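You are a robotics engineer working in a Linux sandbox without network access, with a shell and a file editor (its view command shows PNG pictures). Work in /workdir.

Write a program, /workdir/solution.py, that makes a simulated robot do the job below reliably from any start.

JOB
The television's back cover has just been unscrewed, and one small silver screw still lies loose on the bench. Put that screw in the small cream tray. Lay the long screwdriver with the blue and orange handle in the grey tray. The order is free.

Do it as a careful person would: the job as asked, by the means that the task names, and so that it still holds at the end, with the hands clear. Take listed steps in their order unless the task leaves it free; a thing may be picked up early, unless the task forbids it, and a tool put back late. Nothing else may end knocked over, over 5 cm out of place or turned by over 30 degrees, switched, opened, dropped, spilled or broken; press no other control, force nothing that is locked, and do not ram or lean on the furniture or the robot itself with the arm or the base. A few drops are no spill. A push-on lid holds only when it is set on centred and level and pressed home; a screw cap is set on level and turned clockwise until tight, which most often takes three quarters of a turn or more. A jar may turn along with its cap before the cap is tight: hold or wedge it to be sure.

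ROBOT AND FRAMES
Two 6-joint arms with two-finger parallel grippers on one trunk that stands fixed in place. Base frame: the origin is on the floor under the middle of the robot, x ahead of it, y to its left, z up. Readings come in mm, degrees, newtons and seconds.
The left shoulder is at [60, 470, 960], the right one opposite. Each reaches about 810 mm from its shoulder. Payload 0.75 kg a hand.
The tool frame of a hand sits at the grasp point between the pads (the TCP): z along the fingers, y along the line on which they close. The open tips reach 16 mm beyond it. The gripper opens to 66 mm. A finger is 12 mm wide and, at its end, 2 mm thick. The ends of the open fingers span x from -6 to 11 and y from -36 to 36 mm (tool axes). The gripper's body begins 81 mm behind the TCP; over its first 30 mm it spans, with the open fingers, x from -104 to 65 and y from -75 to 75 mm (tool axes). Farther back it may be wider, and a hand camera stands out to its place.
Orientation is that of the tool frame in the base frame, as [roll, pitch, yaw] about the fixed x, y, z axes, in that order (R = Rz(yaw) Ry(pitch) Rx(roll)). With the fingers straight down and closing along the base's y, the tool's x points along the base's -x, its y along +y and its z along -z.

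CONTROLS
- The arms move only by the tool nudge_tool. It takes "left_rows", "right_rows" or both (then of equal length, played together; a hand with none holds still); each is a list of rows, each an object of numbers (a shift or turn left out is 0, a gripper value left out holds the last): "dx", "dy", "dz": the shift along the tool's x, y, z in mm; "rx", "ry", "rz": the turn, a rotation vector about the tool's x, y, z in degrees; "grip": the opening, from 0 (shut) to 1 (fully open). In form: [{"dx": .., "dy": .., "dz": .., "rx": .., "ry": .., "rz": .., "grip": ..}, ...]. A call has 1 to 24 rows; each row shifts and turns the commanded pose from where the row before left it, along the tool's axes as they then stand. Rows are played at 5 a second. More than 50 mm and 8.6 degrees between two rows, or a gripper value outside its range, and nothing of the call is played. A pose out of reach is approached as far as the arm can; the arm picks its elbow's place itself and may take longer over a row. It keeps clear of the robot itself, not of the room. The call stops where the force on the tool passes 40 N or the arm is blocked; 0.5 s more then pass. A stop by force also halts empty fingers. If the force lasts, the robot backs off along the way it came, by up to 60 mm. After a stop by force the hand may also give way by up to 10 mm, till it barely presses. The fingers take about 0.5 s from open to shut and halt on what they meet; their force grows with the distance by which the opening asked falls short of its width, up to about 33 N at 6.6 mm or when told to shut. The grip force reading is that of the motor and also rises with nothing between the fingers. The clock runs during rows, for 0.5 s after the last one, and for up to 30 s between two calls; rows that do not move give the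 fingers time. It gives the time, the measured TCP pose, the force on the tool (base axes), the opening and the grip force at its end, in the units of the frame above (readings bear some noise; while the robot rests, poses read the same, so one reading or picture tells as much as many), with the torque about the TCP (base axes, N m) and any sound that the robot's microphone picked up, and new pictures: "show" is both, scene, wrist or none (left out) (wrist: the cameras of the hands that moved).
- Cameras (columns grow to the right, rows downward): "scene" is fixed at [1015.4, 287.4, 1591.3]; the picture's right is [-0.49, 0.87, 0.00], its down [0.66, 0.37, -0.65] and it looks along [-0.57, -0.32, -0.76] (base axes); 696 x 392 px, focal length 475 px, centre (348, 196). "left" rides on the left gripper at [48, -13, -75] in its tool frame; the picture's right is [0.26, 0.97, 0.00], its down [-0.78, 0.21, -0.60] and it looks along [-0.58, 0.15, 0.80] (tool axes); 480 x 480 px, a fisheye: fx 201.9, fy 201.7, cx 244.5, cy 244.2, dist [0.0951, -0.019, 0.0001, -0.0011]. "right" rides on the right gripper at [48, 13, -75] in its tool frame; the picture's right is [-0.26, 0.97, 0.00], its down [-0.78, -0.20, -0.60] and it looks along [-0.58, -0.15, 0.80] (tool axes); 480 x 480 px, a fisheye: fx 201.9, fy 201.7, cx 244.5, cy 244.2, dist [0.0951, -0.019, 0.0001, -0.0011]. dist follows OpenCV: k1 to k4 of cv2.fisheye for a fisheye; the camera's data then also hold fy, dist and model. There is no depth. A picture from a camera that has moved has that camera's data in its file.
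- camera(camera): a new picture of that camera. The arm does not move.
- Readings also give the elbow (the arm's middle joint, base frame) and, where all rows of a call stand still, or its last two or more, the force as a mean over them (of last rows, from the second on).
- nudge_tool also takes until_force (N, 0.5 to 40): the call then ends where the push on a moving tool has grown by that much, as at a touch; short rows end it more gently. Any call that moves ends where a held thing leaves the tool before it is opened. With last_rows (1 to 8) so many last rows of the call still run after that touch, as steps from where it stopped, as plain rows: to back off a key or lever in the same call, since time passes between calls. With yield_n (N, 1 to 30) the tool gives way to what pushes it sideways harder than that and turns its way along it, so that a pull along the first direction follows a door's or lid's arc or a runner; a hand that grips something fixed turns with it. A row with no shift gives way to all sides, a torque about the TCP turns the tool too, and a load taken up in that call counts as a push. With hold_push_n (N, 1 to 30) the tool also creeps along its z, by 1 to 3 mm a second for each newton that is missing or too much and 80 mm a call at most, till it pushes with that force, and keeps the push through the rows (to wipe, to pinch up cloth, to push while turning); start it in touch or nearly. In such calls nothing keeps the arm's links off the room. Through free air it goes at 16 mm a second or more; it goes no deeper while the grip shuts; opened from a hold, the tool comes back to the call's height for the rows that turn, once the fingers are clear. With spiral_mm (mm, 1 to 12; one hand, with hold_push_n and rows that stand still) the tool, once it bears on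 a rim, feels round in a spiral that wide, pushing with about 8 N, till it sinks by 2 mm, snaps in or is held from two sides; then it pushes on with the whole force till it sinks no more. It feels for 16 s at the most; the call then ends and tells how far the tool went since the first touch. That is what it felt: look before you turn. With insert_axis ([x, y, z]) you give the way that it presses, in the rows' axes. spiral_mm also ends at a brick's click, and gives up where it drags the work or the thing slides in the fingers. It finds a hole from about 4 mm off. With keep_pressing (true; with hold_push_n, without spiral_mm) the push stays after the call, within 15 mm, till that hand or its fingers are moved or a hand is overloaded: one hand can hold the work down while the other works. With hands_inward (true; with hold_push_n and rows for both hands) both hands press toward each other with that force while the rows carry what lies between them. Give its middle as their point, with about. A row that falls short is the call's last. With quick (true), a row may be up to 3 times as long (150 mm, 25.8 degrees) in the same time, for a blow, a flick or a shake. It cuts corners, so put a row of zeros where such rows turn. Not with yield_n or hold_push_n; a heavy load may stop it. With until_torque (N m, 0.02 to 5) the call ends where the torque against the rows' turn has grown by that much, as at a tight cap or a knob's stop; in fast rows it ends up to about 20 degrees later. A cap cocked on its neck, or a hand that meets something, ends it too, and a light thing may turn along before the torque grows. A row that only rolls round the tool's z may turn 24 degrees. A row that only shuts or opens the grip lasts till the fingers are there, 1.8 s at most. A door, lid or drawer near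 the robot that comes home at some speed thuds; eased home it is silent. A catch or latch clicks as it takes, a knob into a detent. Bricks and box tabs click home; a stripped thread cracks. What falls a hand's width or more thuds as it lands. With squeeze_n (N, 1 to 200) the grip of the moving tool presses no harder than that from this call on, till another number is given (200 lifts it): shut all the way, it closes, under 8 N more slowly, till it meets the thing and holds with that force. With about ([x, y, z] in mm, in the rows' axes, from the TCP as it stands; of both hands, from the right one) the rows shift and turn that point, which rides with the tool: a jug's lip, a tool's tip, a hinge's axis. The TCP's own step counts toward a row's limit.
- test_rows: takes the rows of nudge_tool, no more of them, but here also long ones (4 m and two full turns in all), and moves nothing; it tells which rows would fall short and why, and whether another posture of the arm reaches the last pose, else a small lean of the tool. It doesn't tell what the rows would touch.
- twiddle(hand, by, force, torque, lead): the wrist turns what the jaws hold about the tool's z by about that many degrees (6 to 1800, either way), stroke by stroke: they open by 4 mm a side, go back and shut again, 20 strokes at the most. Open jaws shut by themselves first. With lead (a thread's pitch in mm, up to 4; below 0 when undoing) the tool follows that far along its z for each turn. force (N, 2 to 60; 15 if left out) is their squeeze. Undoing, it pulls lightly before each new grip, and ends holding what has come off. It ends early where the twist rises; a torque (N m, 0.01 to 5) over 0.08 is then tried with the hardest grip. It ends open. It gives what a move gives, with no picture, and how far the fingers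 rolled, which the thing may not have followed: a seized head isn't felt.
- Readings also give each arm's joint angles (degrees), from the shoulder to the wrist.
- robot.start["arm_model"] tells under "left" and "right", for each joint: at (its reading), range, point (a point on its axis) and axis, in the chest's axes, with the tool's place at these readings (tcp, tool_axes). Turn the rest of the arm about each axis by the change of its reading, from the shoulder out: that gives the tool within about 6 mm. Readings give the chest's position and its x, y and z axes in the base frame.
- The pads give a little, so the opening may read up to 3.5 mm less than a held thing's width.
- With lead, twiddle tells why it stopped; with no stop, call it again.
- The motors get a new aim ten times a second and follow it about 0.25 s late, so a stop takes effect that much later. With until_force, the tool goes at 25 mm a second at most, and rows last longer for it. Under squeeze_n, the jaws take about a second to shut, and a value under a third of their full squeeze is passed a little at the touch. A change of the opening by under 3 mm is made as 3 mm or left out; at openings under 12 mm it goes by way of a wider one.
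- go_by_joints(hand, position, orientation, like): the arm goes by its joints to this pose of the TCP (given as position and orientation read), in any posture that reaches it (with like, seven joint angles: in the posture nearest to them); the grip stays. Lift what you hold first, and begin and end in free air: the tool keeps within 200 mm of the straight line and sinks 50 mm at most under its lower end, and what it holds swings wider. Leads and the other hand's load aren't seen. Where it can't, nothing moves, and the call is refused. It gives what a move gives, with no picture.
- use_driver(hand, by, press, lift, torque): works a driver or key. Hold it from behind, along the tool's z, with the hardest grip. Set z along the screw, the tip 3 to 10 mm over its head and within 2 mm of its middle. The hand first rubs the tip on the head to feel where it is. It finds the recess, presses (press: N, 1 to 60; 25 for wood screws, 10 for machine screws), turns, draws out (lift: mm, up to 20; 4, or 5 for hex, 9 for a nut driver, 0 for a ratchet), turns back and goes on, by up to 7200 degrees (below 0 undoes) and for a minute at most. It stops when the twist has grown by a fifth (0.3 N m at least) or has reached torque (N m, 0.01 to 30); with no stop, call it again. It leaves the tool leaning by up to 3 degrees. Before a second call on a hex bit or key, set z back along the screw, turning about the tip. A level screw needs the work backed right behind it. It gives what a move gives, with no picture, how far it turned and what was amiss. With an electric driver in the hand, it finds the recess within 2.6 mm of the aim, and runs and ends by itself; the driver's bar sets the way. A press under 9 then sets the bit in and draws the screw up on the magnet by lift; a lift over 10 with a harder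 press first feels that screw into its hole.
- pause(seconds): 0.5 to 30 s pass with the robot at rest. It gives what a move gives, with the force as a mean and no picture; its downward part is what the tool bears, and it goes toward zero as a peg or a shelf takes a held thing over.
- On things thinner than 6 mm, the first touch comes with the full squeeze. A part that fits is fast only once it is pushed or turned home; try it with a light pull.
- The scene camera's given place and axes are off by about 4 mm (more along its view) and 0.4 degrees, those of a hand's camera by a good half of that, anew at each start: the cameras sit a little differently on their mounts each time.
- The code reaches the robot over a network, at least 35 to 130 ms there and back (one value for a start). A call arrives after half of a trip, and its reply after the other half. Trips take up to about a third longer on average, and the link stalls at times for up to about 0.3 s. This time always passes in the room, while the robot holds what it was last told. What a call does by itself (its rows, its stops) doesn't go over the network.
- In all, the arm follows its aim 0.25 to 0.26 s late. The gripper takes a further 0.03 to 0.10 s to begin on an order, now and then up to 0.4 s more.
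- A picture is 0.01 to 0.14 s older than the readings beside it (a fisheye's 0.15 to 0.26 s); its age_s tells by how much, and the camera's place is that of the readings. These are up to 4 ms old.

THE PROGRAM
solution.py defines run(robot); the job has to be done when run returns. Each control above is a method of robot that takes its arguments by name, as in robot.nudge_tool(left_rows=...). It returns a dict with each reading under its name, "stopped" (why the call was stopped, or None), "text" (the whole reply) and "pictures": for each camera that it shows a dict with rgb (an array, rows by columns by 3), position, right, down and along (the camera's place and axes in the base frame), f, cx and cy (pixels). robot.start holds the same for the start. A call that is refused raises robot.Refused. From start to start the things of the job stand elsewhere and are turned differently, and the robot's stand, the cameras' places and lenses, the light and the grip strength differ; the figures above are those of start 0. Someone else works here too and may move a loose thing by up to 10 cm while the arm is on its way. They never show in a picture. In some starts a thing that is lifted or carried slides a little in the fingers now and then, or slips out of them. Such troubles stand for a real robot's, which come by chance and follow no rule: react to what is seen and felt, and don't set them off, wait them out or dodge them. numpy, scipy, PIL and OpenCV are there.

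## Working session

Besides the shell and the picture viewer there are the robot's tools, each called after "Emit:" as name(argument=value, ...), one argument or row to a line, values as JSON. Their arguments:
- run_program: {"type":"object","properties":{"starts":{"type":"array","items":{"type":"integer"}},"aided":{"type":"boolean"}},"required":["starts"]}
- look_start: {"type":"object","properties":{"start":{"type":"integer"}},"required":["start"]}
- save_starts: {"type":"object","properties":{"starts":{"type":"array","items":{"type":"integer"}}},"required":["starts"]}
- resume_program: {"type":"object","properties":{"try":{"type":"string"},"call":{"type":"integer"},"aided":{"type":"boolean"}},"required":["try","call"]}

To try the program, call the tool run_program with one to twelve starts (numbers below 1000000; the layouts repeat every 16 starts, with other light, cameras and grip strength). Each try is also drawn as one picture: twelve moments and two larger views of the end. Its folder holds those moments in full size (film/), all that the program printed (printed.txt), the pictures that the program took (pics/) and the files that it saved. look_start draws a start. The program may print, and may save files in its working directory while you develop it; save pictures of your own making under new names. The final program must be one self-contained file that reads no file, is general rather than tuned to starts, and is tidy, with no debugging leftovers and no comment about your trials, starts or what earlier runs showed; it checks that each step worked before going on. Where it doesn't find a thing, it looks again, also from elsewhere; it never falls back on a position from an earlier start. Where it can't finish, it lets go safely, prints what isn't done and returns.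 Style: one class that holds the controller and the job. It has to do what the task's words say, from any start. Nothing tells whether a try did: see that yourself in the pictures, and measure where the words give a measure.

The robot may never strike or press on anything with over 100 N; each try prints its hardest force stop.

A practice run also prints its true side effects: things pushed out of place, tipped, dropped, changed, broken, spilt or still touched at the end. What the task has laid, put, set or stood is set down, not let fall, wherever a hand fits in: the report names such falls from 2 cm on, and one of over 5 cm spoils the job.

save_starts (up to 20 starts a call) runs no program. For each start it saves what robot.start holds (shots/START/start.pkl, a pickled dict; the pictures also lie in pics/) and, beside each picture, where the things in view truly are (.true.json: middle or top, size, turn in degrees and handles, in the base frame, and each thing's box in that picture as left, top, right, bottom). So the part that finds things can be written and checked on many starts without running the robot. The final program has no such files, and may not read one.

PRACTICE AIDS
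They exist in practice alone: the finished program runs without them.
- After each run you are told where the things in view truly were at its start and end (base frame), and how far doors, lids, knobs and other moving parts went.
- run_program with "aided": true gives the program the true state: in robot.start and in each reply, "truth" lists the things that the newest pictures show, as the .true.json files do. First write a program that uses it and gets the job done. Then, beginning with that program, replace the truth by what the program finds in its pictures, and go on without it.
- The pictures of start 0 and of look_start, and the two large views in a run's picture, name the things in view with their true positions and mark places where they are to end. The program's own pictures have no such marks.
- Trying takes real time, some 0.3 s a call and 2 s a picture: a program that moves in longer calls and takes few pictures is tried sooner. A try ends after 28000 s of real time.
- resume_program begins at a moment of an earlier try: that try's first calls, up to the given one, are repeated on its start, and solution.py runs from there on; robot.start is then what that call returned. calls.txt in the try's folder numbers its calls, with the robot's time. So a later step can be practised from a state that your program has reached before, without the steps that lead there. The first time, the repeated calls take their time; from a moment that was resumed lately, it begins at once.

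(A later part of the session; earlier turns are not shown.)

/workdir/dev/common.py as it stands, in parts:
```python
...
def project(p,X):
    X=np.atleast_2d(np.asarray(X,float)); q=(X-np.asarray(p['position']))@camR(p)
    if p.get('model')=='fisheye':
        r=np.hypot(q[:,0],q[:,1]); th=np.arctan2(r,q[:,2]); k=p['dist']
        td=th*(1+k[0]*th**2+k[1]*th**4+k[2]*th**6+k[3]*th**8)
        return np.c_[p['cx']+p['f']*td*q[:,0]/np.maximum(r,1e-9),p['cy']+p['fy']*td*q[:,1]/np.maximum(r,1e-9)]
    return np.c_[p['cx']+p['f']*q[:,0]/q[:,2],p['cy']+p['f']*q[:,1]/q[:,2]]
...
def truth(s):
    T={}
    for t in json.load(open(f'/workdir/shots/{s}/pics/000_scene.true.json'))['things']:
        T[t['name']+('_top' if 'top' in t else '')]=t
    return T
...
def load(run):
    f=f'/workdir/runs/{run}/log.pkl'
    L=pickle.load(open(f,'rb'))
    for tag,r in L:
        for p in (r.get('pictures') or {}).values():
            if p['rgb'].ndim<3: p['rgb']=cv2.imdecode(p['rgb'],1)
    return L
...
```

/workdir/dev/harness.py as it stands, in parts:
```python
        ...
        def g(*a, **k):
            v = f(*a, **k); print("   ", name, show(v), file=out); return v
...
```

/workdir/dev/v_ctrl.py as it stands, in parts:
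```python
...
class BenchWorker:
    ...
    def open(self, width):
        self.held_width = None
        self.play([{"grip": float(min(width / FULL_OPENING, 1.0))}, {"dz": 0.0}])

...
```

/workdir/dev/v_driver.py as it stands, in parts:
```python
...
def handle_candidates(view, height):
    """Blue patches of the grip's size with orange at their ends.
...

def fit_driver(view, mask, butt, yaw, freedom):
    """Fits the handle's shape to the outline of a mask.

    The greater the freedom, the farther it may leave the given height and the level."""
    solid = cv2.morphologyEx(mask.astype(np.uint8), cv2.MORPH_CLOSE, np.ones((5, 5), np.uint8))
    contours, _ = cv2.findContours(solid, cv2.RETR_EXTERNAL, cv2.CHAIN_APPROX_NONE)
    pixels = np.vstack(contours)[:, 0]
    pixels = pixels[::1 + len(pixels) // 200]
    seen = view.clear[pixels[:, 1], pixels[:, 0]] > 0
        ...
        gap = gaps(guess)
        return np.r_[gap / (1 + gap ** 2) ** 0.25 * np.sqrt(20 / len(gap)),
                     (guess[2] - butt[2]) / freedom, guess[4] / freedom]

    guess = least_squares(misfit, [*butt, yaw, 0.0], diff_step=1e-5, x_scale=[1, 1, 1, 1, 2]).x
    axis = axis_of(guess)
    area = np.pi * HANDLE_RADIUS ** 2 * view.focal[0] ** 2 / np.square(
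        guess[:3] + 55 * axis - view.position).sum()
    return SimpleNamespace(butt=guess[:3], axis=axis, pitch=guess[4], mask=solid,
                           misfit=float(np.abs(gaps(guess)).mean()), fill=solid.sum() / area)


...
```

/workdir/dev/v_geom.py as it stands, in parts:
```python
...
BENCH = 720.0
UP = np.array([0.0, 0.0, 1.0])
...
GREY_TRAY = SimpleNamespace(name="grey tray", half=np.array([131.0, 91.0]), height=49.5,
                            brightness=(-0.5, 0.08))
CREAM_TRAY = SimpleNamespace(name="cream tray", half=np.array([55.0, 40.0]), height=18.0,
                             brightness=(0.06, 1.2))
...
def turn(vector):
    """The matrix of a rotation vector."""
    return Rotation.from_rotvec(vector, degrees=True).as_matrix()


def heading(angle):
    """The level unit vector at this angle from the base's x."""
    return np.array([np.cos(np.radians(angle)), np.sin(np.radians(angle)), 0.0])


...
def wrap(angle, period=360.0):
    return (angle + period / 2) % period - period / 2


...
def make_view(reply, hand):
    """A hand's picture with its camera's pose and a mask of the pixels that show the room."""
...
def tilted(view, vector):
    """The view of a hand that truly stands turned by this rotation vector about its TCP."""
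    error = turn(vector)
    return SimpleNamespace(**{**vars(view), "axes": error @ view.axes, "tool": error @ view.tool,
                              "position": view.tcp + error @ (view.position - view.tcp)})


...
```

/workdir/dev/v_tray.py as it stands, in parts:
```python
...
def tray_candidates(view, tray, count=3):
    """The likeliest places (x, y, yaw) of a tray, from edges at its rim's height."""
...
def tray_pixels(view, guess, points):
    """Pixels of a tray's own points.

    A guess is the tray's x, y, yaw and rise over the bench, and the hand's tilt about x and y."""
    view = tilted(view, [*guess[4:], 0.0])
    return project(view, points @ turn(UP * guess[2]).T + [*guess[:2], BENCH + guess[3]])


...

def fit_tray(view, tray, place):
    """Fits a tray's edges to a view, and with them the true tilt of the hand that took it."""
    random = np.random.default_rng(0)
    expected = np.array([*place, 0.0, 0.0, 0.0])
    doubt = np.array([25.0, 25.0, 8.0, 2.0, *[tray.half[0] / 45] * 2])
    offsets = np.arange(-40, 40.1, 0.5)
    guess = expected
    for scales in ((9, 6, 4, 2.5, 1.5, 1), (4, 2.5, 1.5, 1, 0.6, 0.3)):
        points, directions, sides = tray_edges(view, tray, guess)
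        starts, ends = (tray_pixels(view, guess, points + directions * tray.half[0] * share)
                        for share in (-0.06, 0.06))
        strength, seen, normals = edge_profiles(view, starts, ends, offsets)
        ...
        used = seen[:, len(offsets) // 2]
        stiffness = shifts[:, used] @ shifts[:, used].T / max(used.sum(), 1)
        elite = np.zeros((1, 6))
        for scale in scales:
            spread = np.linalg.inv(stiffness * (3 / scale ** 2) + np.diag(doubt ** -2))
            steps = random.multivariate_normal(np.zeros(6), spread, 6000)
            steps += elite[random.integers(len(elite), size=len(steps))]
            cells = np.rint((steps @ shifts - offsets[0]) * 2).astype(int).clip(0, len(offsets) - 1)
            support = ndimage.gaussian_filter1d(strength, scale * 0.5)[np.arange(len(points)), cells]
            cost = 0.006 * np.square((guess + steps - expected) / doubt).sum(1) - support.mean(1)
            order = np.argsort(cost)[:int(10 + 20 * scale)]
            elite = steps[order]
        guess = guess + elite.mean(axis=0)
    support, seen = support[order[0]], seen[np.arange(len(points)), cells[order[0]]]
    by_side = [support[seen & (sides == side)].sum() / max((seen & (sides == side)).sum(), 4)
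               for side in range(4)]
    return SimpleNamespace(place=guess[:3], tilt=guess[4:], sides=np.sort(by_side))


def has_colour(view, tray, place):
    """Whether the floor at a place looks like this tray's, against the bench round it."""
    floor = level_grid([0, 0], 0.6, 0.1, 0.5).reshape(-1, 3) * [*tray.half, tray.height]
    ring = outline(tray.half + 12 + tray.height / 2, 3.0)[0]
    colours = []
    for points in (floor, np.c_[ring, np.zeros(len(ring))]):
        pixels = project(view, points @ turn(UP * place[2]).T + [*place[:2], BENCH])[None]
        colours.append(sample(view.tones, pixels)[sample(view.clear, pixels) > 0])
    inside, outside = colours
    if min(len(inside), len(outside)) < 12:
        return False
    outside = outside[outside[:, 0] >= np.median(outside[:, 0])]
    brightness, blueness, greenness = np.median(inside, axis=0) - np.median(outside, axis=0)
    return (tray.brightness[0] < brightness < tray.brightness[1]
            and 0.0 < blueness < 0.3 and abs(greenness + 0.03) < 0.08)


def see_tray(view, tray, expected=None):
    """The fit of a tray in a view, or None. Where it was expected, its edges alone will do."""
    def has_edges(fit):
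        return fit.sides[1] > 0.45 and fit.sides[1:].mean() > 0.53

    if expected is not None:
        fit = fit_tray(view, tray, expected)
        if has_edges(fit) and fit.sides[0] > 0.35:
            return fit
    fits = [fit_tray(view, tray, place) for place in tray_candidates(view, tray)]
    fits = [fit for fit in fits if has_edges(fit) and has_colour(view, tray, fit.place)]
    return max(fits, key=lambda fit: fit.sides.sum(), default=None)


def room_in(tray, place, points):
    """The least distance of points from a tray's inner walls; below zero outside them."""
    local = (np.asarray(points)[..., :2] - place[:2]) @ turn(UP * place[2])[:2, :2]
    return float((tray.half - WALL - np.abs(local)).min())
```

View /tmp/a.png

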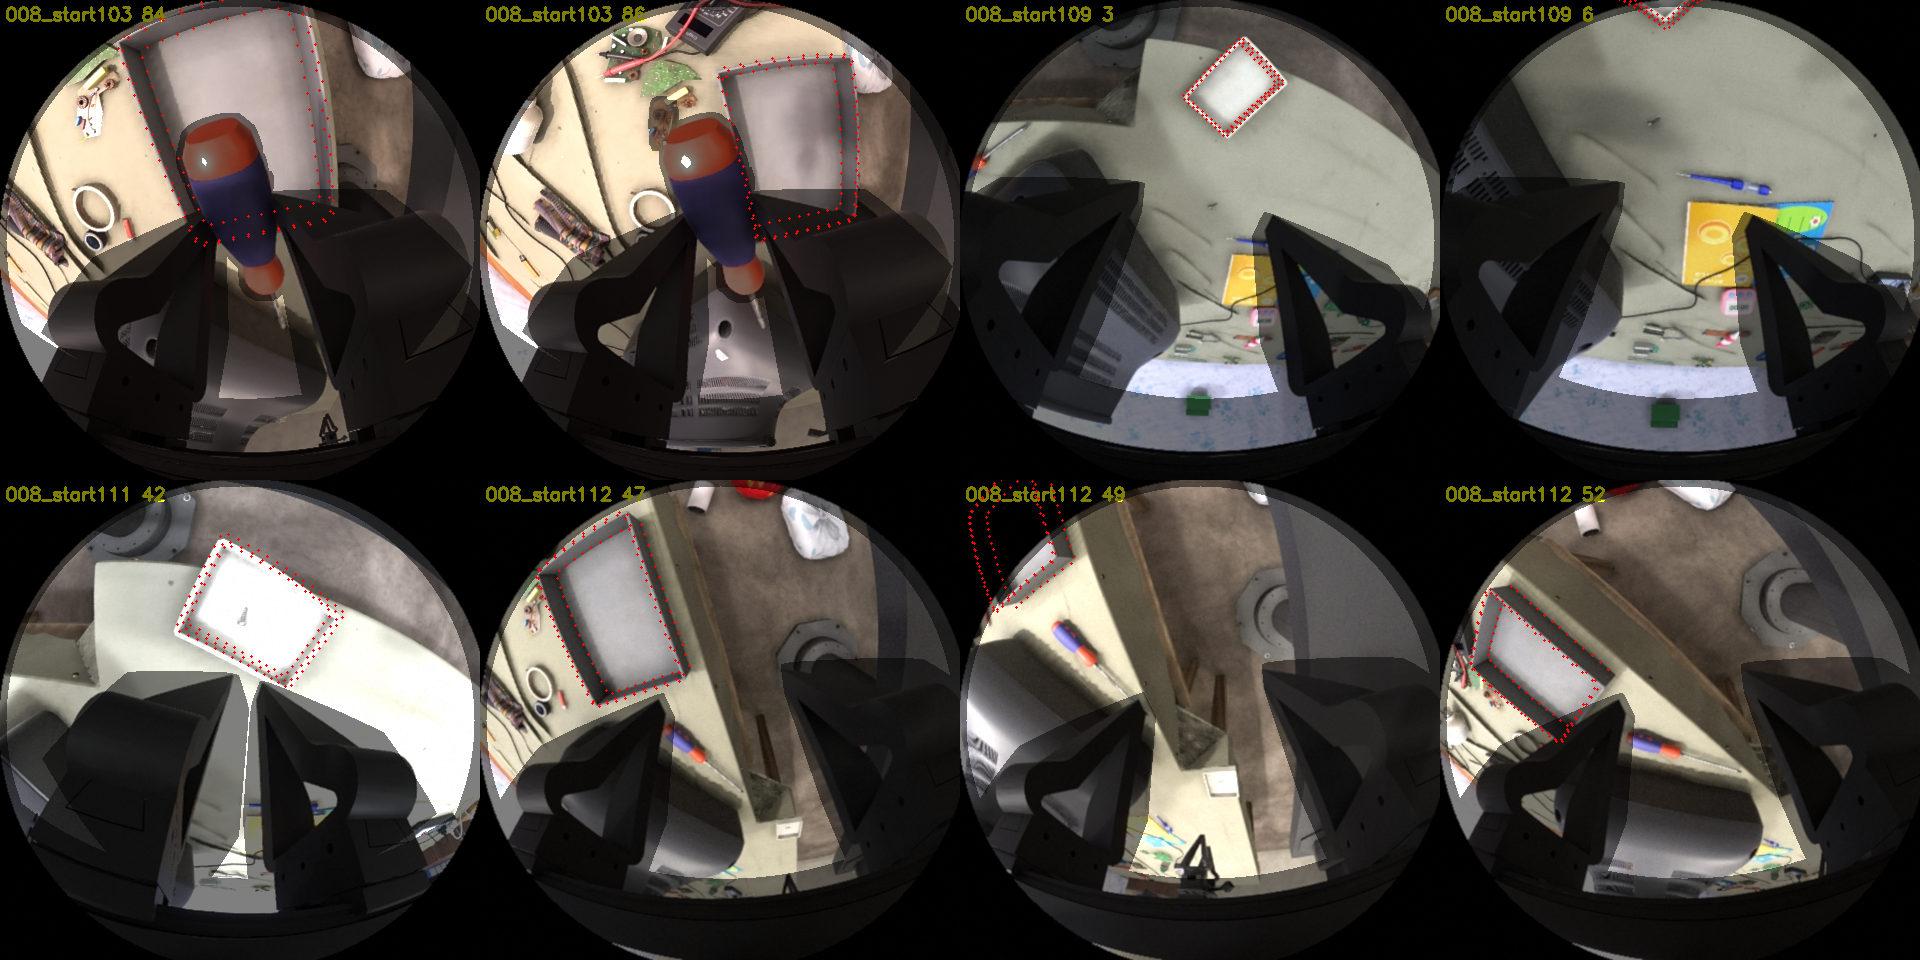

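```bash
cd /workdir && cat > dev/t11.py <<'E'
import sys,re,ast,time; sys.path.insert(0,'/workdir/dev')
from common import load, bgr, sheet, truth
from v_screw import *
for run,n,tray in [('008_start112',47,GREY_TRAY),('008_start112',52,GREY_TRAY),('008_start109',3,CREAM_TRAY),('008_start111',42,CREAM_TRAY),('008_start103',77,GREY_TRAY)]:
    r=load(run)[n][1]; hand=list(r['pictures'])[0]; v=make_view(r,hand)
    print(run,n)
    for c in tray_candidates(v,tray,4):
        t=time.time(); f=fit_tray(v,tray,c); f2=fit_tray(tilted(v,[*f.tilt,0]),tray,f.place)
        print('  ',c.round(),f.place.round(),f.tilt.round(1),f.sides.round(2),has_colour(v,tray,f.place),'| again',f2.place.round(),(f.tilt+f2.tilt).round(1),f2.sides.round(2),round(time.time()-t,2))
E
python dev/t11.py; grep -h -E "see_tray" runs/008_start112/trace.txt; cat dev/t4.py | head -50
```

```text
008_start112 47
   [ 548. -403.   84.] [ 545. -410.   89.] [-2.7  1.1] [0.28 0.38 0.42 0.61] False | again [ 572. -427.   90.] [-4.2 -1.8] [0.55 0.57 0.6  0.61] 0.17
   [ 509. -375.    0.] [ 504. -391.   -2.] [-1.9  1.3] [0.14 0.29 0.3  0.61] False | again [ 504. -388.   -0.] [-3.7  1.5] [0.1  0.25 0.35 0.62] 0.16
   [ 505. -422.   92.] [ 504. -427.   90.] [-3.7 -0.6] [0.2  0.3  0.35 0.42] True | again [ 508. -431.   90.] [-5.1 -1.4] [0.31 0.35 0.36 0.37] 0.16
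   [ 689. -411.   72.] [ 696. -412.   72.] [ 1.4 -0.2] [0.27 0.28 0.45 0.5 ] False | again [ 690. -406.   71.] [2.4 0.1] [0.23 0.29 0.45 0.48] 0.16
008_start112 52
   [ 520. -399.   92.] [ 512. -417.   90.] [-4.4  3.7] [0.06 0.4  0.51 0.58] False | again [ 512. -423.   91.] [-5.4  4.1] [0.29 0.41 0.56 0.58] 0.15
   [ 590. -418.  168.] [ 585. -436.  178.] [-0.8  1.3] [0.16 0.35 0.43 0.6 ] True | again [ 587. -448.  179.] [-2.5  1.4] [0.15 0.42 0.45 0.61] 0.15
   [ 484. -430.    0.] [ 483. -451.   -0.] [-3.2  1.9] [0.1  0.36 0.47 0.55] True | again [ 481. -463.    1.] [-4.7  2.7] [0.14 0.35 0.45 0.62] 0.16
   [ 653. -403.   72.] [ 653. -407.   78.] [-0.7 -0.2] [0.   0.24 0.42 0.69] False | again [ 645. -420.   85.] [-2.3  0.5] [0.   0.26 0.43 0.62] 0.15
008_start109 3
   [256. 438. 152.] [258. 437. 152.] [0.1 0.3] [0.42 0.42 0.79 0.84] True | again [259. 437. 152.] [0.3 0.1] [0.33 0.49 0.77 0.84] 0.15
   [256. 366.  88.] [260. 360.  92.] [ 0.3 -0.4] [0.16 0.25 0.37 0.41] False | again [258. 361.  92.] [ 0.4 -0.6] [0.2  0.25 0.34 0.39] 0.15
   [290. 275.   4.] [287. 270.   3.] [ 0.4 -0.3] [0.16 0.33 0.37 0.4 ] False | again [290. 271.   2.] [ 0.6 -1. ] [0.16 0.32 0.4  0.42] 0.16
   [305. 262.  96.] [304. 255.  92.] [ 0.2 -0.5] [0.18 0.29 0.36 0.41] False | again [306. 255.  92.] [ 0.2 -1. ] [0.17 0.3  0.39 0.41] 0.15
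008_start111 42
   [262. 461.  76.] [259. 466.  75.] [1.5 0.4] [0.41 0.44 0.47 0.54] True | again [258. 467.  75.] [2.2 0.7] [0.43 0.47 0.52 0.53] 0.16
   [266. 374. 100.] [272. 361.  92.] [-0.3  0.3] [0.1  0.24 0.38 0.46] False | again [272. 361.  92.] [-0.5  0.6] [0.1  0.26 0.41 0.43] 0.16
   [310. 283. 176.] [302. 272. 181.] [0.5 0.8] [0.13 0.16 0.44 0.44] False | again [301. 271. 182.] [0.4 1.4] [0.13 0.19 0.45 0.51] 0.16
   [290. 363.   0.] [286. 365.   1.] [0.3 0.8] [0.13 0.21 0.31 0.42] False | again [286. 365.   1.] [0.4 1.3] [0.11 0.22 0.33 0.41] 0.16
008_start103 77
   [ 294. -409.  176.] [ 308. -409.  180.] [-0.3 -1.4] [0.12 0.22 0.36 0.48] True | again [ 312. -412.  179.] [-0.3 -2.1] [0.12 0.24 0.33 0.47] 0.19
   [ 364. -421.   92.] [ 369. -429.   89.] [-0.8 -0.9] [0.41 0.42 0.51 0.64] True | again [ 369. -431.   90.] [-1.  -0.9] [0.42 0.44 0.61 0.62] 0.19
   [ 532. -362.   28.] [ 549. -351.   13.] [-0.9 -1.7] [0.21 0.32 0.35 0.37] False | again [ 552. -356.   12.] [-3.2 -2.6] [0.21 0.36 0.36 0.37] 0.18
   [ 411. -378.    4.] [ 411. -389.   -1.] [-0.8  1.9] [0.1  0.2  0.29 0.34] True | again [ 412. -420.   -6.] [-0.4  2.9] [0.19 0.24 0.26 0.27] 0.19
    see_tray ([365.2, 272.4, 90.5], [-0.2, 0.7], [0.49, 0.49, 0.51, 0.66])
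    see_tray ([358.6, 265.5, 90.1], [-0.0, -0.3], [0.66, 0.68, 0.72, 0.74])
    see_tray ([358.2, 264.9, 90.0], [0.1, -0.2], [0.7, 0.71, 0.72, 0.75])
    see_tray ([356.1, 266.8, 90.0], [0.0, 0.2], [0.75, 0.78, 0.85, 0.86])
    see_tray None
    see_tray None
    see_tray None
    see_tray ([575.0, -423.7, 90.4], [-3.8, -1.0], [0.5, 0.53, 0.6, 0.63])
    see_tray ([573.2, -429.4, 90.6], [-0.7, 0.3], [0.56, 0.58, 0.73, 0.74])
    see_tray ([572.8, -428.4, 90.5], [0.2, 0.3], [0.59, 0.6, 0.71, 0.72])
    see_tray ([570.3, -427.0, 89.9], [0.4, 1.3], [0.62, 0.64, 0.64, 0.79])
    see_tray ([569.9, -427.0, 90.5], [-0.0, -0.6], [0.54, 0.66, 0.69, 0.76])
import sys,time
from common import load,sheet,bgr,start,truth
from v_tray import *
def tt(r,n):
    for t in r['truth']:
        if t['name']==n: return np.array([*(t.get('centre') or t['top'])[:2],t['yaw']])
np.set_printoptions(precision=1,suppress=True,linewidth=200)
for s in [1,2,3,6,9,12]:
    L=load(f'005_start{s}')
    for tag,r in L:
        cam,tray,n={'Lsurvey1':('left',CREAM_TRAY,'screw tray'),'creamover':('left',CREAM_TRAY,'screw tray'),'creamafter':('left',CREAM_TRAY,'screw tray'),'tray900':('right',GREY_TRAY,'scrap tray'),'greyover':('right',GREY_TRAY,'scrap tray'),'greyafter':('right',GREY_TRAY,'scrap tray')}.get(tag,(0,0,0))
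        if not cam: continue
        v=make_view(r,cam); T=tt(r,n); t0=time.time()
        c=tray_candidates(v,tray,T[:2]-120,T[:2]+120,1)[0]; t1=time.time()
        c=c if tag!='greyover' else T+[5,-8,3]; f=fit_tray(v,tray,c); d=lambda p:np.array([*(p[:2]-T[:2]),wrap(p[2]-T[2],180)])
        print(s,tag.ljust(10),d(f.place),'z%.1f'%f.rise,'tilt',f.tilt,(f.sides*100).astype(int),'%.2f'%f.seen)
print('%.1f %.1f'%(t1-t0,time.time()-t1))
```

```bash
cd /workdir && nproc && cat > dev/t12.py <<'E'
import os; os.environ['OMP_NUM_THREADS']='1'; os.environ['OPENBLAS_NUM_THREADS']='1'
import sys,glob,pickle; sys.path.insert(0,'/workdir/dev')
from common import load, truth
from v_screw import *
cv2.setNumThreads(1)
def refit(v,tray,c):
    f=fit_tray(v,tray,c); g=fit_tray(tilted(v,[*f.tilt,0]),tray,f.place); g.tilt=g.tilt+f.tilt; g.first=f.sides; return g
def do(run):
    out=[]; T=truth(int(run.split('start')[1])%16); sh=np.array(T['cross-head screwdriver']['centre'][:2])-[412,-39]
    P={'left':(CREAM_TRAY,np.array([*T['screw tray']['centre'][:2],T['screw tray']['yaw']])),'right':(GREY_TRAY,np.array([*(sh+[470,-380]),90.]))}
    rng=np.random.default_rng(1)
    for n,(tag,r) in enumerate(load(run)):
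        for hand in r.get('pictures') or {}:
            if hand=='scene': continue
            v=make_view(r,hand); tray,pl=P[hand]
            if hand=='right' and 20<r['right_gripper_width']<35:
                for _,_,m in handle_candidates(v,v.tcp[2]-7): v.clear[cv2.dilate(m.astype(np.uint8),np.ones((9,9),np.uint8))>0]=0
            starts=[('cand',c) for c in tray_candidates(v,tray,4)]+[('exp',pl+rng.normal(size=3)*[5,5,2])]
            if np.linalg.norm(v.tcp[:2]-pl[:2])<110:
                for k in range(2):
                    starts.append(('moved',pl+np.r_[heading(rng.uniform(0,360))[:2]*rng.uniform(30,100),rng.normal()*5]))
            for kind,c in starts:
                f=refit(v,tray,c); e=np.linalg.norm(f.place[:2]-pl[:2]); ey=abs(wrap(f.place[2]-pl[2],180))
                out.append(dict(run=run,n=n,tag=tag,tray=tray.name,kind=kind,e=e,ey=ey,sides=f.sides,first=f.first,tilt=f.tilt,col=has_colour(tilted(v,[*f.tilt,0]),tray,f.place),d=np.linalg.norm(v.tcp[:2]-pl[:2]),z=v.tcp[2]))
    return out
if __name__=='__main__':
    from multiprocessing import Pool
    runs=[f.split('/')[-2] for a in sys.argv[1:] for f in sorted(glob.glob(f'/workdir/runs/{a}/log.pkl'))]
    with Pool() as p: R=sum(p.map(do,runs,1),[])
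    pickle.dump(R,open('/tmp/trayfits.pkl','wb')); print(len(R))
E
time python dev/t12.py '007*' '008*' '010*'
```

```text
2
1950
real	4m58.021s
user	9m24.435s
sys	0m16.018s
```

```bash
cd /workdir && cat > dev/t13.py <<'E'
import pickle,numpy as np
R=pickle.load(open('/tmp/trayfits.pkl','rb'))
np.set_printoptions(precision=2,suppress=True,linewidth=200)
sc=lambda r:r['sides'][1:].mean()
for tray in ('cream tray','grey tray'):
    A=[r for r in R if r['tray']==tray]
    good=lambda r:r['e']<22 and r['ey']<10
    print(tray)
    for kind in ('cand','moved'):
      for col in (True,False):
        F=sorted([r for r in A if not good(r) and r['kind']==kind and r['col']==col],key=lambda r:-min(r['sides'][1]+0.08,sc(r)))
        print(' false',kind,'colour',col,len(F))
        for r in F[:5]: print('    ',r['run'][4:],r['n'],r['tag'][-28:],'e %.0f %.0f d %.0f'%(r['e'],r['ey'],r['d']),r['sides'],r['tilt'])
    Tt=sorted([r for r in A if r['kind']=='exp' and r['d']<110],key=lambda r:min(r['sides'][1]+0.08,sc(r)))
    print(' true near',len(Tt),'colour ok',sum(r['col'] for r in Tt))
    for r in Tt[:8]: print('    ',r['run'][4:],r['n'],r['tag'][-38:],'e %.0f %.0f d %.0f'%(r['e'],r['ey'],r['d']),r['sides'],r['first'],r['col'])
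E
python dev/t13.py
```

```text
cream tray
 false cand colour True 63
     start105 10 screw>find_screw>survey>look e 23 6 d 147 [0.68 0.7  0.78 0.84] [-2.72 -0.57]
     start105 10 screw>find_screw>survey>look e 25 6 d 147 [0.62 0.69 0.78 0.85] [-2.32 -0.4 ]
     start105 3 _screw>find_tray>survey>look e 26 6 d 148 [0.61 0.66 0.75 0.79] [-2.33 -0.17]
     start105 3 _screw>find_tray>survey>look e 24 6 d 148 [0.66 0.66 0.71 0.82] [-2.69 -0.49]
     start103 10 screw>find_screw>survey>look e 24 2 d 98 [0.53 0.61 0.72 0.76] [ 0.18 -0.06]
 false cand colour False 277
     start112 12 crew>find_screw>look_at>look e 536 69 d 237 [0.   0.49 0.56 0.58] [ 0.79 -1.07]
     start102 12 crew>find_screw>look_at>look e 424 74 d 177 [0.37 0.49 0.51 0.59] [ 3.1  -1.78]
     start102 15 put_screw>pick_screw>look e 351 80 d 170 [0.32 0.43 0.52 0.85] [1.29 1.24]
     start110 13 crew>find_screw>look_at>look e 493 30 d 188 [0.33 0.43 0.51 0.63] [ 2.8  -2.23]
     start109 18 crew>find_screw>look_at>look e 445 45 d 176 [0.29 0.43 0.49 0.59] [1.73 0.37]
 false moved colour True 8
     start104 10 screw>find_screw>survey>look e 28 0 d 108 [0.27 0.47 0.58 0.69] [0.17 0.71]
     start106 5 ay>look_at_tray>look_at>look e 38 1 d 41 [0.11 0.19 0.55 0.66] [-0.39 -1.03]
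     start111 49 crew>find_screw>look_at>look e 44 24 d 53 [0.06 0.21 0.28 0.28] [-0.05 -0.11]
     start100 28 rew>place_screw>look_at>look e 48 0 d 47 [0.   0.12 0.28 0.45] [-0.01 -0.3 ]
     start104 28 rew>place_screw>look_at>look e 56 1 d 47 [0.   0.12 0.55 0.62] [-0.04 -0.75]
 false moved colour False 135
     start101 29 rew>place_screw>look_at>look e 77 5 d 45 [0.   0.31 0.42 0.55] [0.18 1.51]
     start105 6 ay>look_at_tray>look_at>look e 51 7 d 32 [0.18 0.33 0.38 0.43] [0.2  0.28]
     start101 42 put_screw>look_at>look e 105 3 d 27 [0.18 0.32 0.4  0.4 ] [-0.4   0.69]
     start105 6 ay>look_at_tray>look_at>look e 52 8 d 32 [0.19 0.33 0.36 0.41] [ 0.49 -0.37]
     start107 40 put_screw>look_at>look e 52 2 d 28 [0.17 0.27 0.52 0.52] [-0.43  0.31]
 true near 93 colour ok 93
     start111 42 put_screw>look_at>look e 2 2 d 31 [0.45 0.48 0.53 0.53] [0.42 0.46 0.53 0.54] True
     start104 10 put_screw>find_screw>survey>look e 22 0 d 108 [0.29 0.44 0.6  0.7 ] [0.56 0.62 0.65 0.74] True
     start104 3 put_screw>find_tray>survey>look e 24 0 d 109 [0.29 0.46 0.6  0.7 ] [0.55 0.61 0.63 0.76] True
     start111 49 put_screw>find_screw>look_at>look e 6 2 d 53 [0.38 0.52 0.53 0.56] [0.34 0.49 0.53 0.59] True
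     start109 3 put_screw>find_tray>survey>look e 14 2 d 72 [0.38 0.46 0.83 0.87] [0.36 0.45 0.8  0.86] True
     start109 3 put_screw>find_tray>survey>look e 13 2 d 72 [0.38 0.49 0.65 0.87] [0.41 0.45 0.82 0.85] True
     start109 10 put_screw>find_screw>survey>look e 12 2 d 74 [0.45 0.49 0.76 0.86] [0.36 0.48 0.79 0.84] True
     start109 15 put_screw>find_screw>survey>look e 15 2 d 73 [0.42 0.49 0.77 0.85] [0.41 0.49 0.79 0.85] True
grey tray
 false cand colour True 177
     start108 44 driver>find_tray>survey>look e 24 1 d 74 [0.3  0.51 0.6  0.63] [4.27 2.8 ]
     start100 45 driver>find_tray>survey>look e 27 5 d 71 [0.28 0.54 0.59 0.6 ] [2.46 1.59]
     start110 44 driver>find_tray>survey>look e 26 2 d 68 [0.29 0.54 0.55 0.61] [ 0.54 -1.01]
     start111 57 driver>find_tray>survey>look e 28 0 d 72 [0.28 0.54 0.56 0.6 ] [-2.74  1.2 ]
     start109 54 driver>find_tray>survey>look e 25 5 d 71 [0.28 0.53 0.54 0.62] [-1.7  -3.71]
 false cand colour False 362
     start102 90 lace_driver>plan_laying>look e 29 1 d 84 [0.14 0.53 0.56 0.72] [ 2.27 -1.7 ]
     start113 565 lace_driver>plan_laying>look e 513 70 d 261 [0.45 0.45 0.54 0.6 ] [ 0.63 -0.29]
     start113 74 lace_driver>plan_laying>look e 488 76 d 260 [0.37 0.43 0.43 0.71] [ 2.41 -1.63]
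     start107 69 lace_driver>plan_laying>look e 275 2 d 80 [0.   0.48 0.49 0.54] [0.39 0.97]
     start102 76 lace_driver>plan_laying>look e 243 1 d 82 [0.   0.45 0.48 0.57] [ 0.41 -1.  ]
 false moved colour True 101
     start109 100 lay_driver>look_at>look e 26 6 d 79 [0.43 0.57 0.62 0.64] [-3.06 -3.05]
     start102 48 ay>look_at_tray>look_at>look e 33 1 d 27 [0.36 0.48 0.58 0.61] [2.66 4.15]
     start110 103 lay_driver>look_at>look e 32 2 d 84 [0.37 0.44 0.57 0.71] [ 0.63 -2.01]
     start110 47 ay>look_at_tray>look_at>look e 29 2 d 36 [0.   0.43 0.65 0.72] [ 0.59 -1.31]
     start113 546 lay_driver>find_driver>look e 29 2 d 32 [0.25 0.42 0.55 0.7 ] [-0.41 -1.41]
 false moved colour False 56
     start103 91 lace_driver>plan_laying>look e 65 1 d 79 [0.19 0.47 0.55 0.59] [-1.87  0.06]
     start109 84 lace_driver>plan_laying>look e 35 7 d 75 [0.17 0.44 0.51 0.69] [0.15 2.47]
     start103 71 lace_driver>plan_laying>look e 51 3 d 79 [0.16 0.42 0.65 0.82] [ 3.43 -0.59]
     start104 72 lace_driver>plan_laying>look e 56 5 d 74 [0.18 0.42 0.68 0.72] [ 5.17 -1.99]
     start100 73 lace_driver>plan_laying>look e 74 6 d 81 [0.25 0.4  0.42 0.74] [1.68 0.94]
 true near 102 colour ok 85
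     start112 54 lay_driver>find_tray>survey>look e 23 1 d 97 [0.35 0.44 0.52 0.58] [0.51 0.56 0.6  0.62] True
     start104 46 lay_driver>find_tray>survey>look e 5 2 d 81 [0.52 0.56 0.6  0.6 ] [0.52 0.56 0.56 0.6 ] True
     start113 542 lay_driver>find_tray>survey>look e 3 1 d 46 [0.54 0.54 0.56 0.67] [0.53 0.54 0.55 0.66] True
     start102 45 lay_driver>find_tray>survey>look e 6 0 d 82 [0.51 0.57 0.58 0.64] [0.51 0.52 0.57 0.63] True
     start113 51 lay_driver>find_tray>survey>look e 3 1 d 46 [0.54 0.56 0.58 0.66] [0.54 0.56 0.56 0.67] True
     start102 50 lay_driver>find_tray>survey>look e 5 0 d 80 [0.53 0.58 0.6  0.64] [0.54 0.56 0.6  0.62] True
     start103 77 iver>plan_laying>find_tray>survey>look e 1 1 d 93 [0.47 0.55 0.6  0.67] [0.42 0.55 0.59 0.6 ] True
     start101 46 lay_driver>find_tray>survey>look e 6 2 d 81 [0.59 0.6  0.62 0.63] [0.61 0.61 0.62 0.65] True
```

```bash
cd /workdir/dev && python - <<'E'
s=open('v_tray.py').read()
s=s.replace('''def fit_tray(view, tray, place):
    """Fits a tray's edges to a view, and with them the true tilt of the hand that took it."""
    random = np.random.default_rng(0)
    expected = np.array([*place, 0.0, 0.0, 0.0])''','''def fit_tray(view, tray, place, tilt=(0.0, 0.0)):
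    """Fits a tray's edges to a view, and with them the true tilt of the hand that took it.

    The fit's sides tell how well each side of the tray shows, from 0 to 1, the worst first."""
    random = np.random.default_rng(0)
    expected = np.array([*place, 0.0, *tilt])''')
s=s.replace('''            support = ndimage.gaussian_filter1d(strength, scale * 0.5)[np.arange(len(points)), cells]
''','''            support = ndimage.gaussian_filter1d(strength, scale / 2)[np.arange(len(points)), cells]
''')
s=s.replace('''def has_colour(view, tray, place):
    """Whether the floor at a place looks like this tray's, against the bench round it."""
''','''def has_colour(view, tray, fit):
    """Whether the floor in a fit looks like this tray's, against the bench round it."""
''')
s=s.replace('''        pixels = project(view, points @ turn(UP * place[2]).T + [*place[:2], BENCH])[None]
''','''        pixels = tray_pixels(view, [*fit.place, 0.0, *fit.tilt], points)[None]
''')
a=s.index('def see_tray'); b=s.index('def room_in')
s=s[:a]+'''def see_tray(view, tray, expected=None):
    """The fit of a tray in a view, or None.

    It takes three sides and the tray's colour, or all four sides where the tray was expected."""
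    fits = [] if expected is None else [fit_tray(view, tray, expected)]
    if fits and fits[0].sides[0] > 0.42 and fits[0].sides.sum() > 2.2:
        return fits[0]
    fits += [fit_tray(view, tray, place) for place in tray_candidates(view, tray)]
    fits += [fit_tray(view, tray, fit.place, fit.tilt) for fit in fits]
    fits = [fit for fit in fits
            if fit.sides[1] > 0.42 and fit.sides.sum() > 1.8 and has_colour(view, tray, fit)]
    return max(fits, key=lambda fit: fit.sides.sum(), default=None)


'''+s[b:]
open('v_tray.py','w').write(s)
s=open('v_driver.py').read()
s=s.replace('''def fit_driver(view''','''def mask_handle(view, height):
    """Takes the screwdriver's handle out of a view's mask."""
    for _, _, mask in handle_candidates(view, height):
        view.clear[cv2.dilate(mask.astype(np.uint8), np.ones((9, 9), np.uint8)) > 0] = 0


def fit_driver(view''')
s=s.replace('''pitch=guess[4], mask=solid,
                           misfit''','''pitch=guess[4],
                           misfit''')
open('v_driver.py','w').write(s)
E
cat > t12.py <<'E'
import os; os.environ['OMP_NUM_THREADS']='1'; os.environ['OPENBLAS_NUM_THREADS']='1'
import sys,glob,pickle; sys.path.insert(0,'/workdir/dev')
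from common import load, truth
from v_screw import *
cv2.setNumThreads(1)
def do(run):
    out=[]; T=truth(int(run.split('start')[1])%16); sh=np.array(T['cross-head screwdriver']['centre'][:2])-[412,-39]
    P={'left':(CREAM_TRAY,np.array([*T['screw tray']['centre'][:2],T['screw tray']['yaw']])),'right':(GREY_TRAY,np.array([*(sh+[470,-380]),90.]))}
    rng=np.random.default_rng(1); cnt={}
    for n,(tag,r) in enumerate(load(run)):
        for hand in r.get('pictures') or {}:
            if hand=='scene' or 'pick_' in tag: continue
            cnt[tag]=cnt.get(tag,0)+1
            if cnt[tag]>3: continue
            v=make_view(r,hand); tray,pl=P[hand]
            if hand=='right' and 20<r['right_gripper_width']<35: mask_handle(v,v.tcp[2]-7)
            d=np.linalg.norm(v.tcp[:2]-pl[:2])
            starts=[('none',None)]
            if d<110 and 'survey' not in tag:
                starts=[('exp',pl+rng.normal(size=3)*[7,7,3]),('moved',pl+np.r_[heading(rng.uniform(0,360))[:2]*rng.uniform(25,100),rng.normal()*5])]
            for kind,c in starts:
                f=see_tray(v,tray,c)
                out.append(dict(run=run,n=n,tag=tag,tray=tray.name,kind=kind,f=f,e=f and np.linalg.norm(f.place[:2]-pl[:2]),d=d))
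    return out
if __name__=='__main__':
    from multiprocessing import Pool
    runs=[f.split('/')[-2] for a in sys.argv[1:] for f in sorted(glob.glob(f'/workdir/runs/{a}/log.pkl'))]
    with Pool() as p: R=sum(p.map(do,runs,1),[])
    pickle.dump(R,open('/tmp/trayfits.pkl','wb'))
    np.set_printoptions(precision=2,suppress=True,linewidth=200)
    for tray in ('cream tray','grey tray'):
        for kind in ('none','exp','moved'):
            A=[r for r in R if r['tray']==tray and r['kind']==kind]
            print(tray,kind,len(A),'found',sum(r['f'] is not None for r in A),'median e',np.median([r['e'] for r in A if r['f']]).round(1))
            for r in A:
                if (r['f'] and r['e']>(18 if kind=='none' else 13)) or (not r['f'] and r['d']<150): print('   ',r['run'],r['n'],r['tag'][-36:],'d %.0f'%r['d'],r['f'] and ('e %.0f'%r['e'],r['f'].sides,r['f'].tilt))
E
cd .. && time python dev/t12.py '007*' '008*'
```

```text
cream tray none 44 found 29 median e 10.4
    008_start103 3 put_screw>find_tray>survey>look d 97 ('e 21', array([0.56, 0.61, 0.83, 0.87]), array([ 0.9 , -0.03]))
    008_start103 10 put_screw>find_screw>survey>look d 98 ('e 27', array([0.52, 0.61, 0.71, 0.75]), array([-0.49,  0.14]))
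    008_start104 3 put_screw>find_tray>survey>look d 109 ('e 27', array([0.27, 0.46, 0.6 , 0.73]), array([-0.13,  0.75]))
    008_start104 10 put_screw>find_screw>survey>look d 108 ('e 24', array([0.32, 0.45, 0.58, 0.7 ]), array([-0.22,  0.31]))
    008_start105 3 put_screw>find_tray>survey>look d 148 ('e 24', array([0.62, 0.67, 0.74, 0.79]), array([-2.6 , -0.88]))
    008_start105 10 put_screw>find_screw>survey>look d 147 ('e 24', array([0.69, 0.7 , 0.77, 0.84]), array([-2.46, -0.56]))
cream tray exp 47 found 47 median e 3.8
cream tray moved 47 found 47 median e 3.4
grey tray none 50 found 15 median e 3.7
    008_start108 44 lay_driver>find_tray>survey>look d 74 ('e 23', array([0.28, 0.54, 0.56, 0.63]), array([4.06, 2.64]))
grey tray exp 66 found 64 median e 3.6
    007_start100 49 lay_driver>find_driver>look d 40 ('e 19', array([0.44, 0.44, 0.57, 0.79]), array([2.03, 1.16]))
    007_start101 50 lay_driver>find_driver>look d 37 ('e 15', array([0.47, 0.47, 0.61, 0.87]), array([-0.19, -2.06]))
    008_start103 71 driver>place_driver>plan_laying>look d 79 None
    008_start105 50 lay_driver>find_driver>look d 31 ('e 17', array([0.43, 0.52, 0.58, 0.78]), array([2.06, 0.19]))
    008_start107 69 driver>place_driver>plan_laying>look d 80 None
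grey tray moved 66 found 52 median e 3.4
    007_start100 73 driver>place_driver>plan_laying>look d 81 None
    007_start101 70 driver>place_driver>plan_laying>look d 85 None
    008_start102 90 driver>place_driver>plan_laying>look d 84 None
    008_start103 71 driver>place_driver>plan_laying>look d 79 None
    008_start103 75 >find_tray>look_at_tray>look_at>look d 32 None
    008_start103 84 >find_tray>look_at_tray>look_at>look d 35 None
    008_start104 72 driver>place_driver>plan_laying>look d 74 None
    008_start105 71 driver>place_driver>plan_laying>look d 74 None
    008_start106 604 driver>place_driver>plan_laying>look d 74 None
    008_start107 69 driver>place_driver>plan_laying>look d 80 None
    008_start108 70 driver>place_driver>plan_laying>look d 67 None
    008_start109 82 driver>place_driver>plan_laying>look d 72 None
    008_start112 110 driver>place_driver>plan_laying>look d 79 None
    008_start113 568 driver>place_driver>plan_laying>look d 83 None
real	2m53.030s
user	5m18.083s
sys	0m8.203s
```

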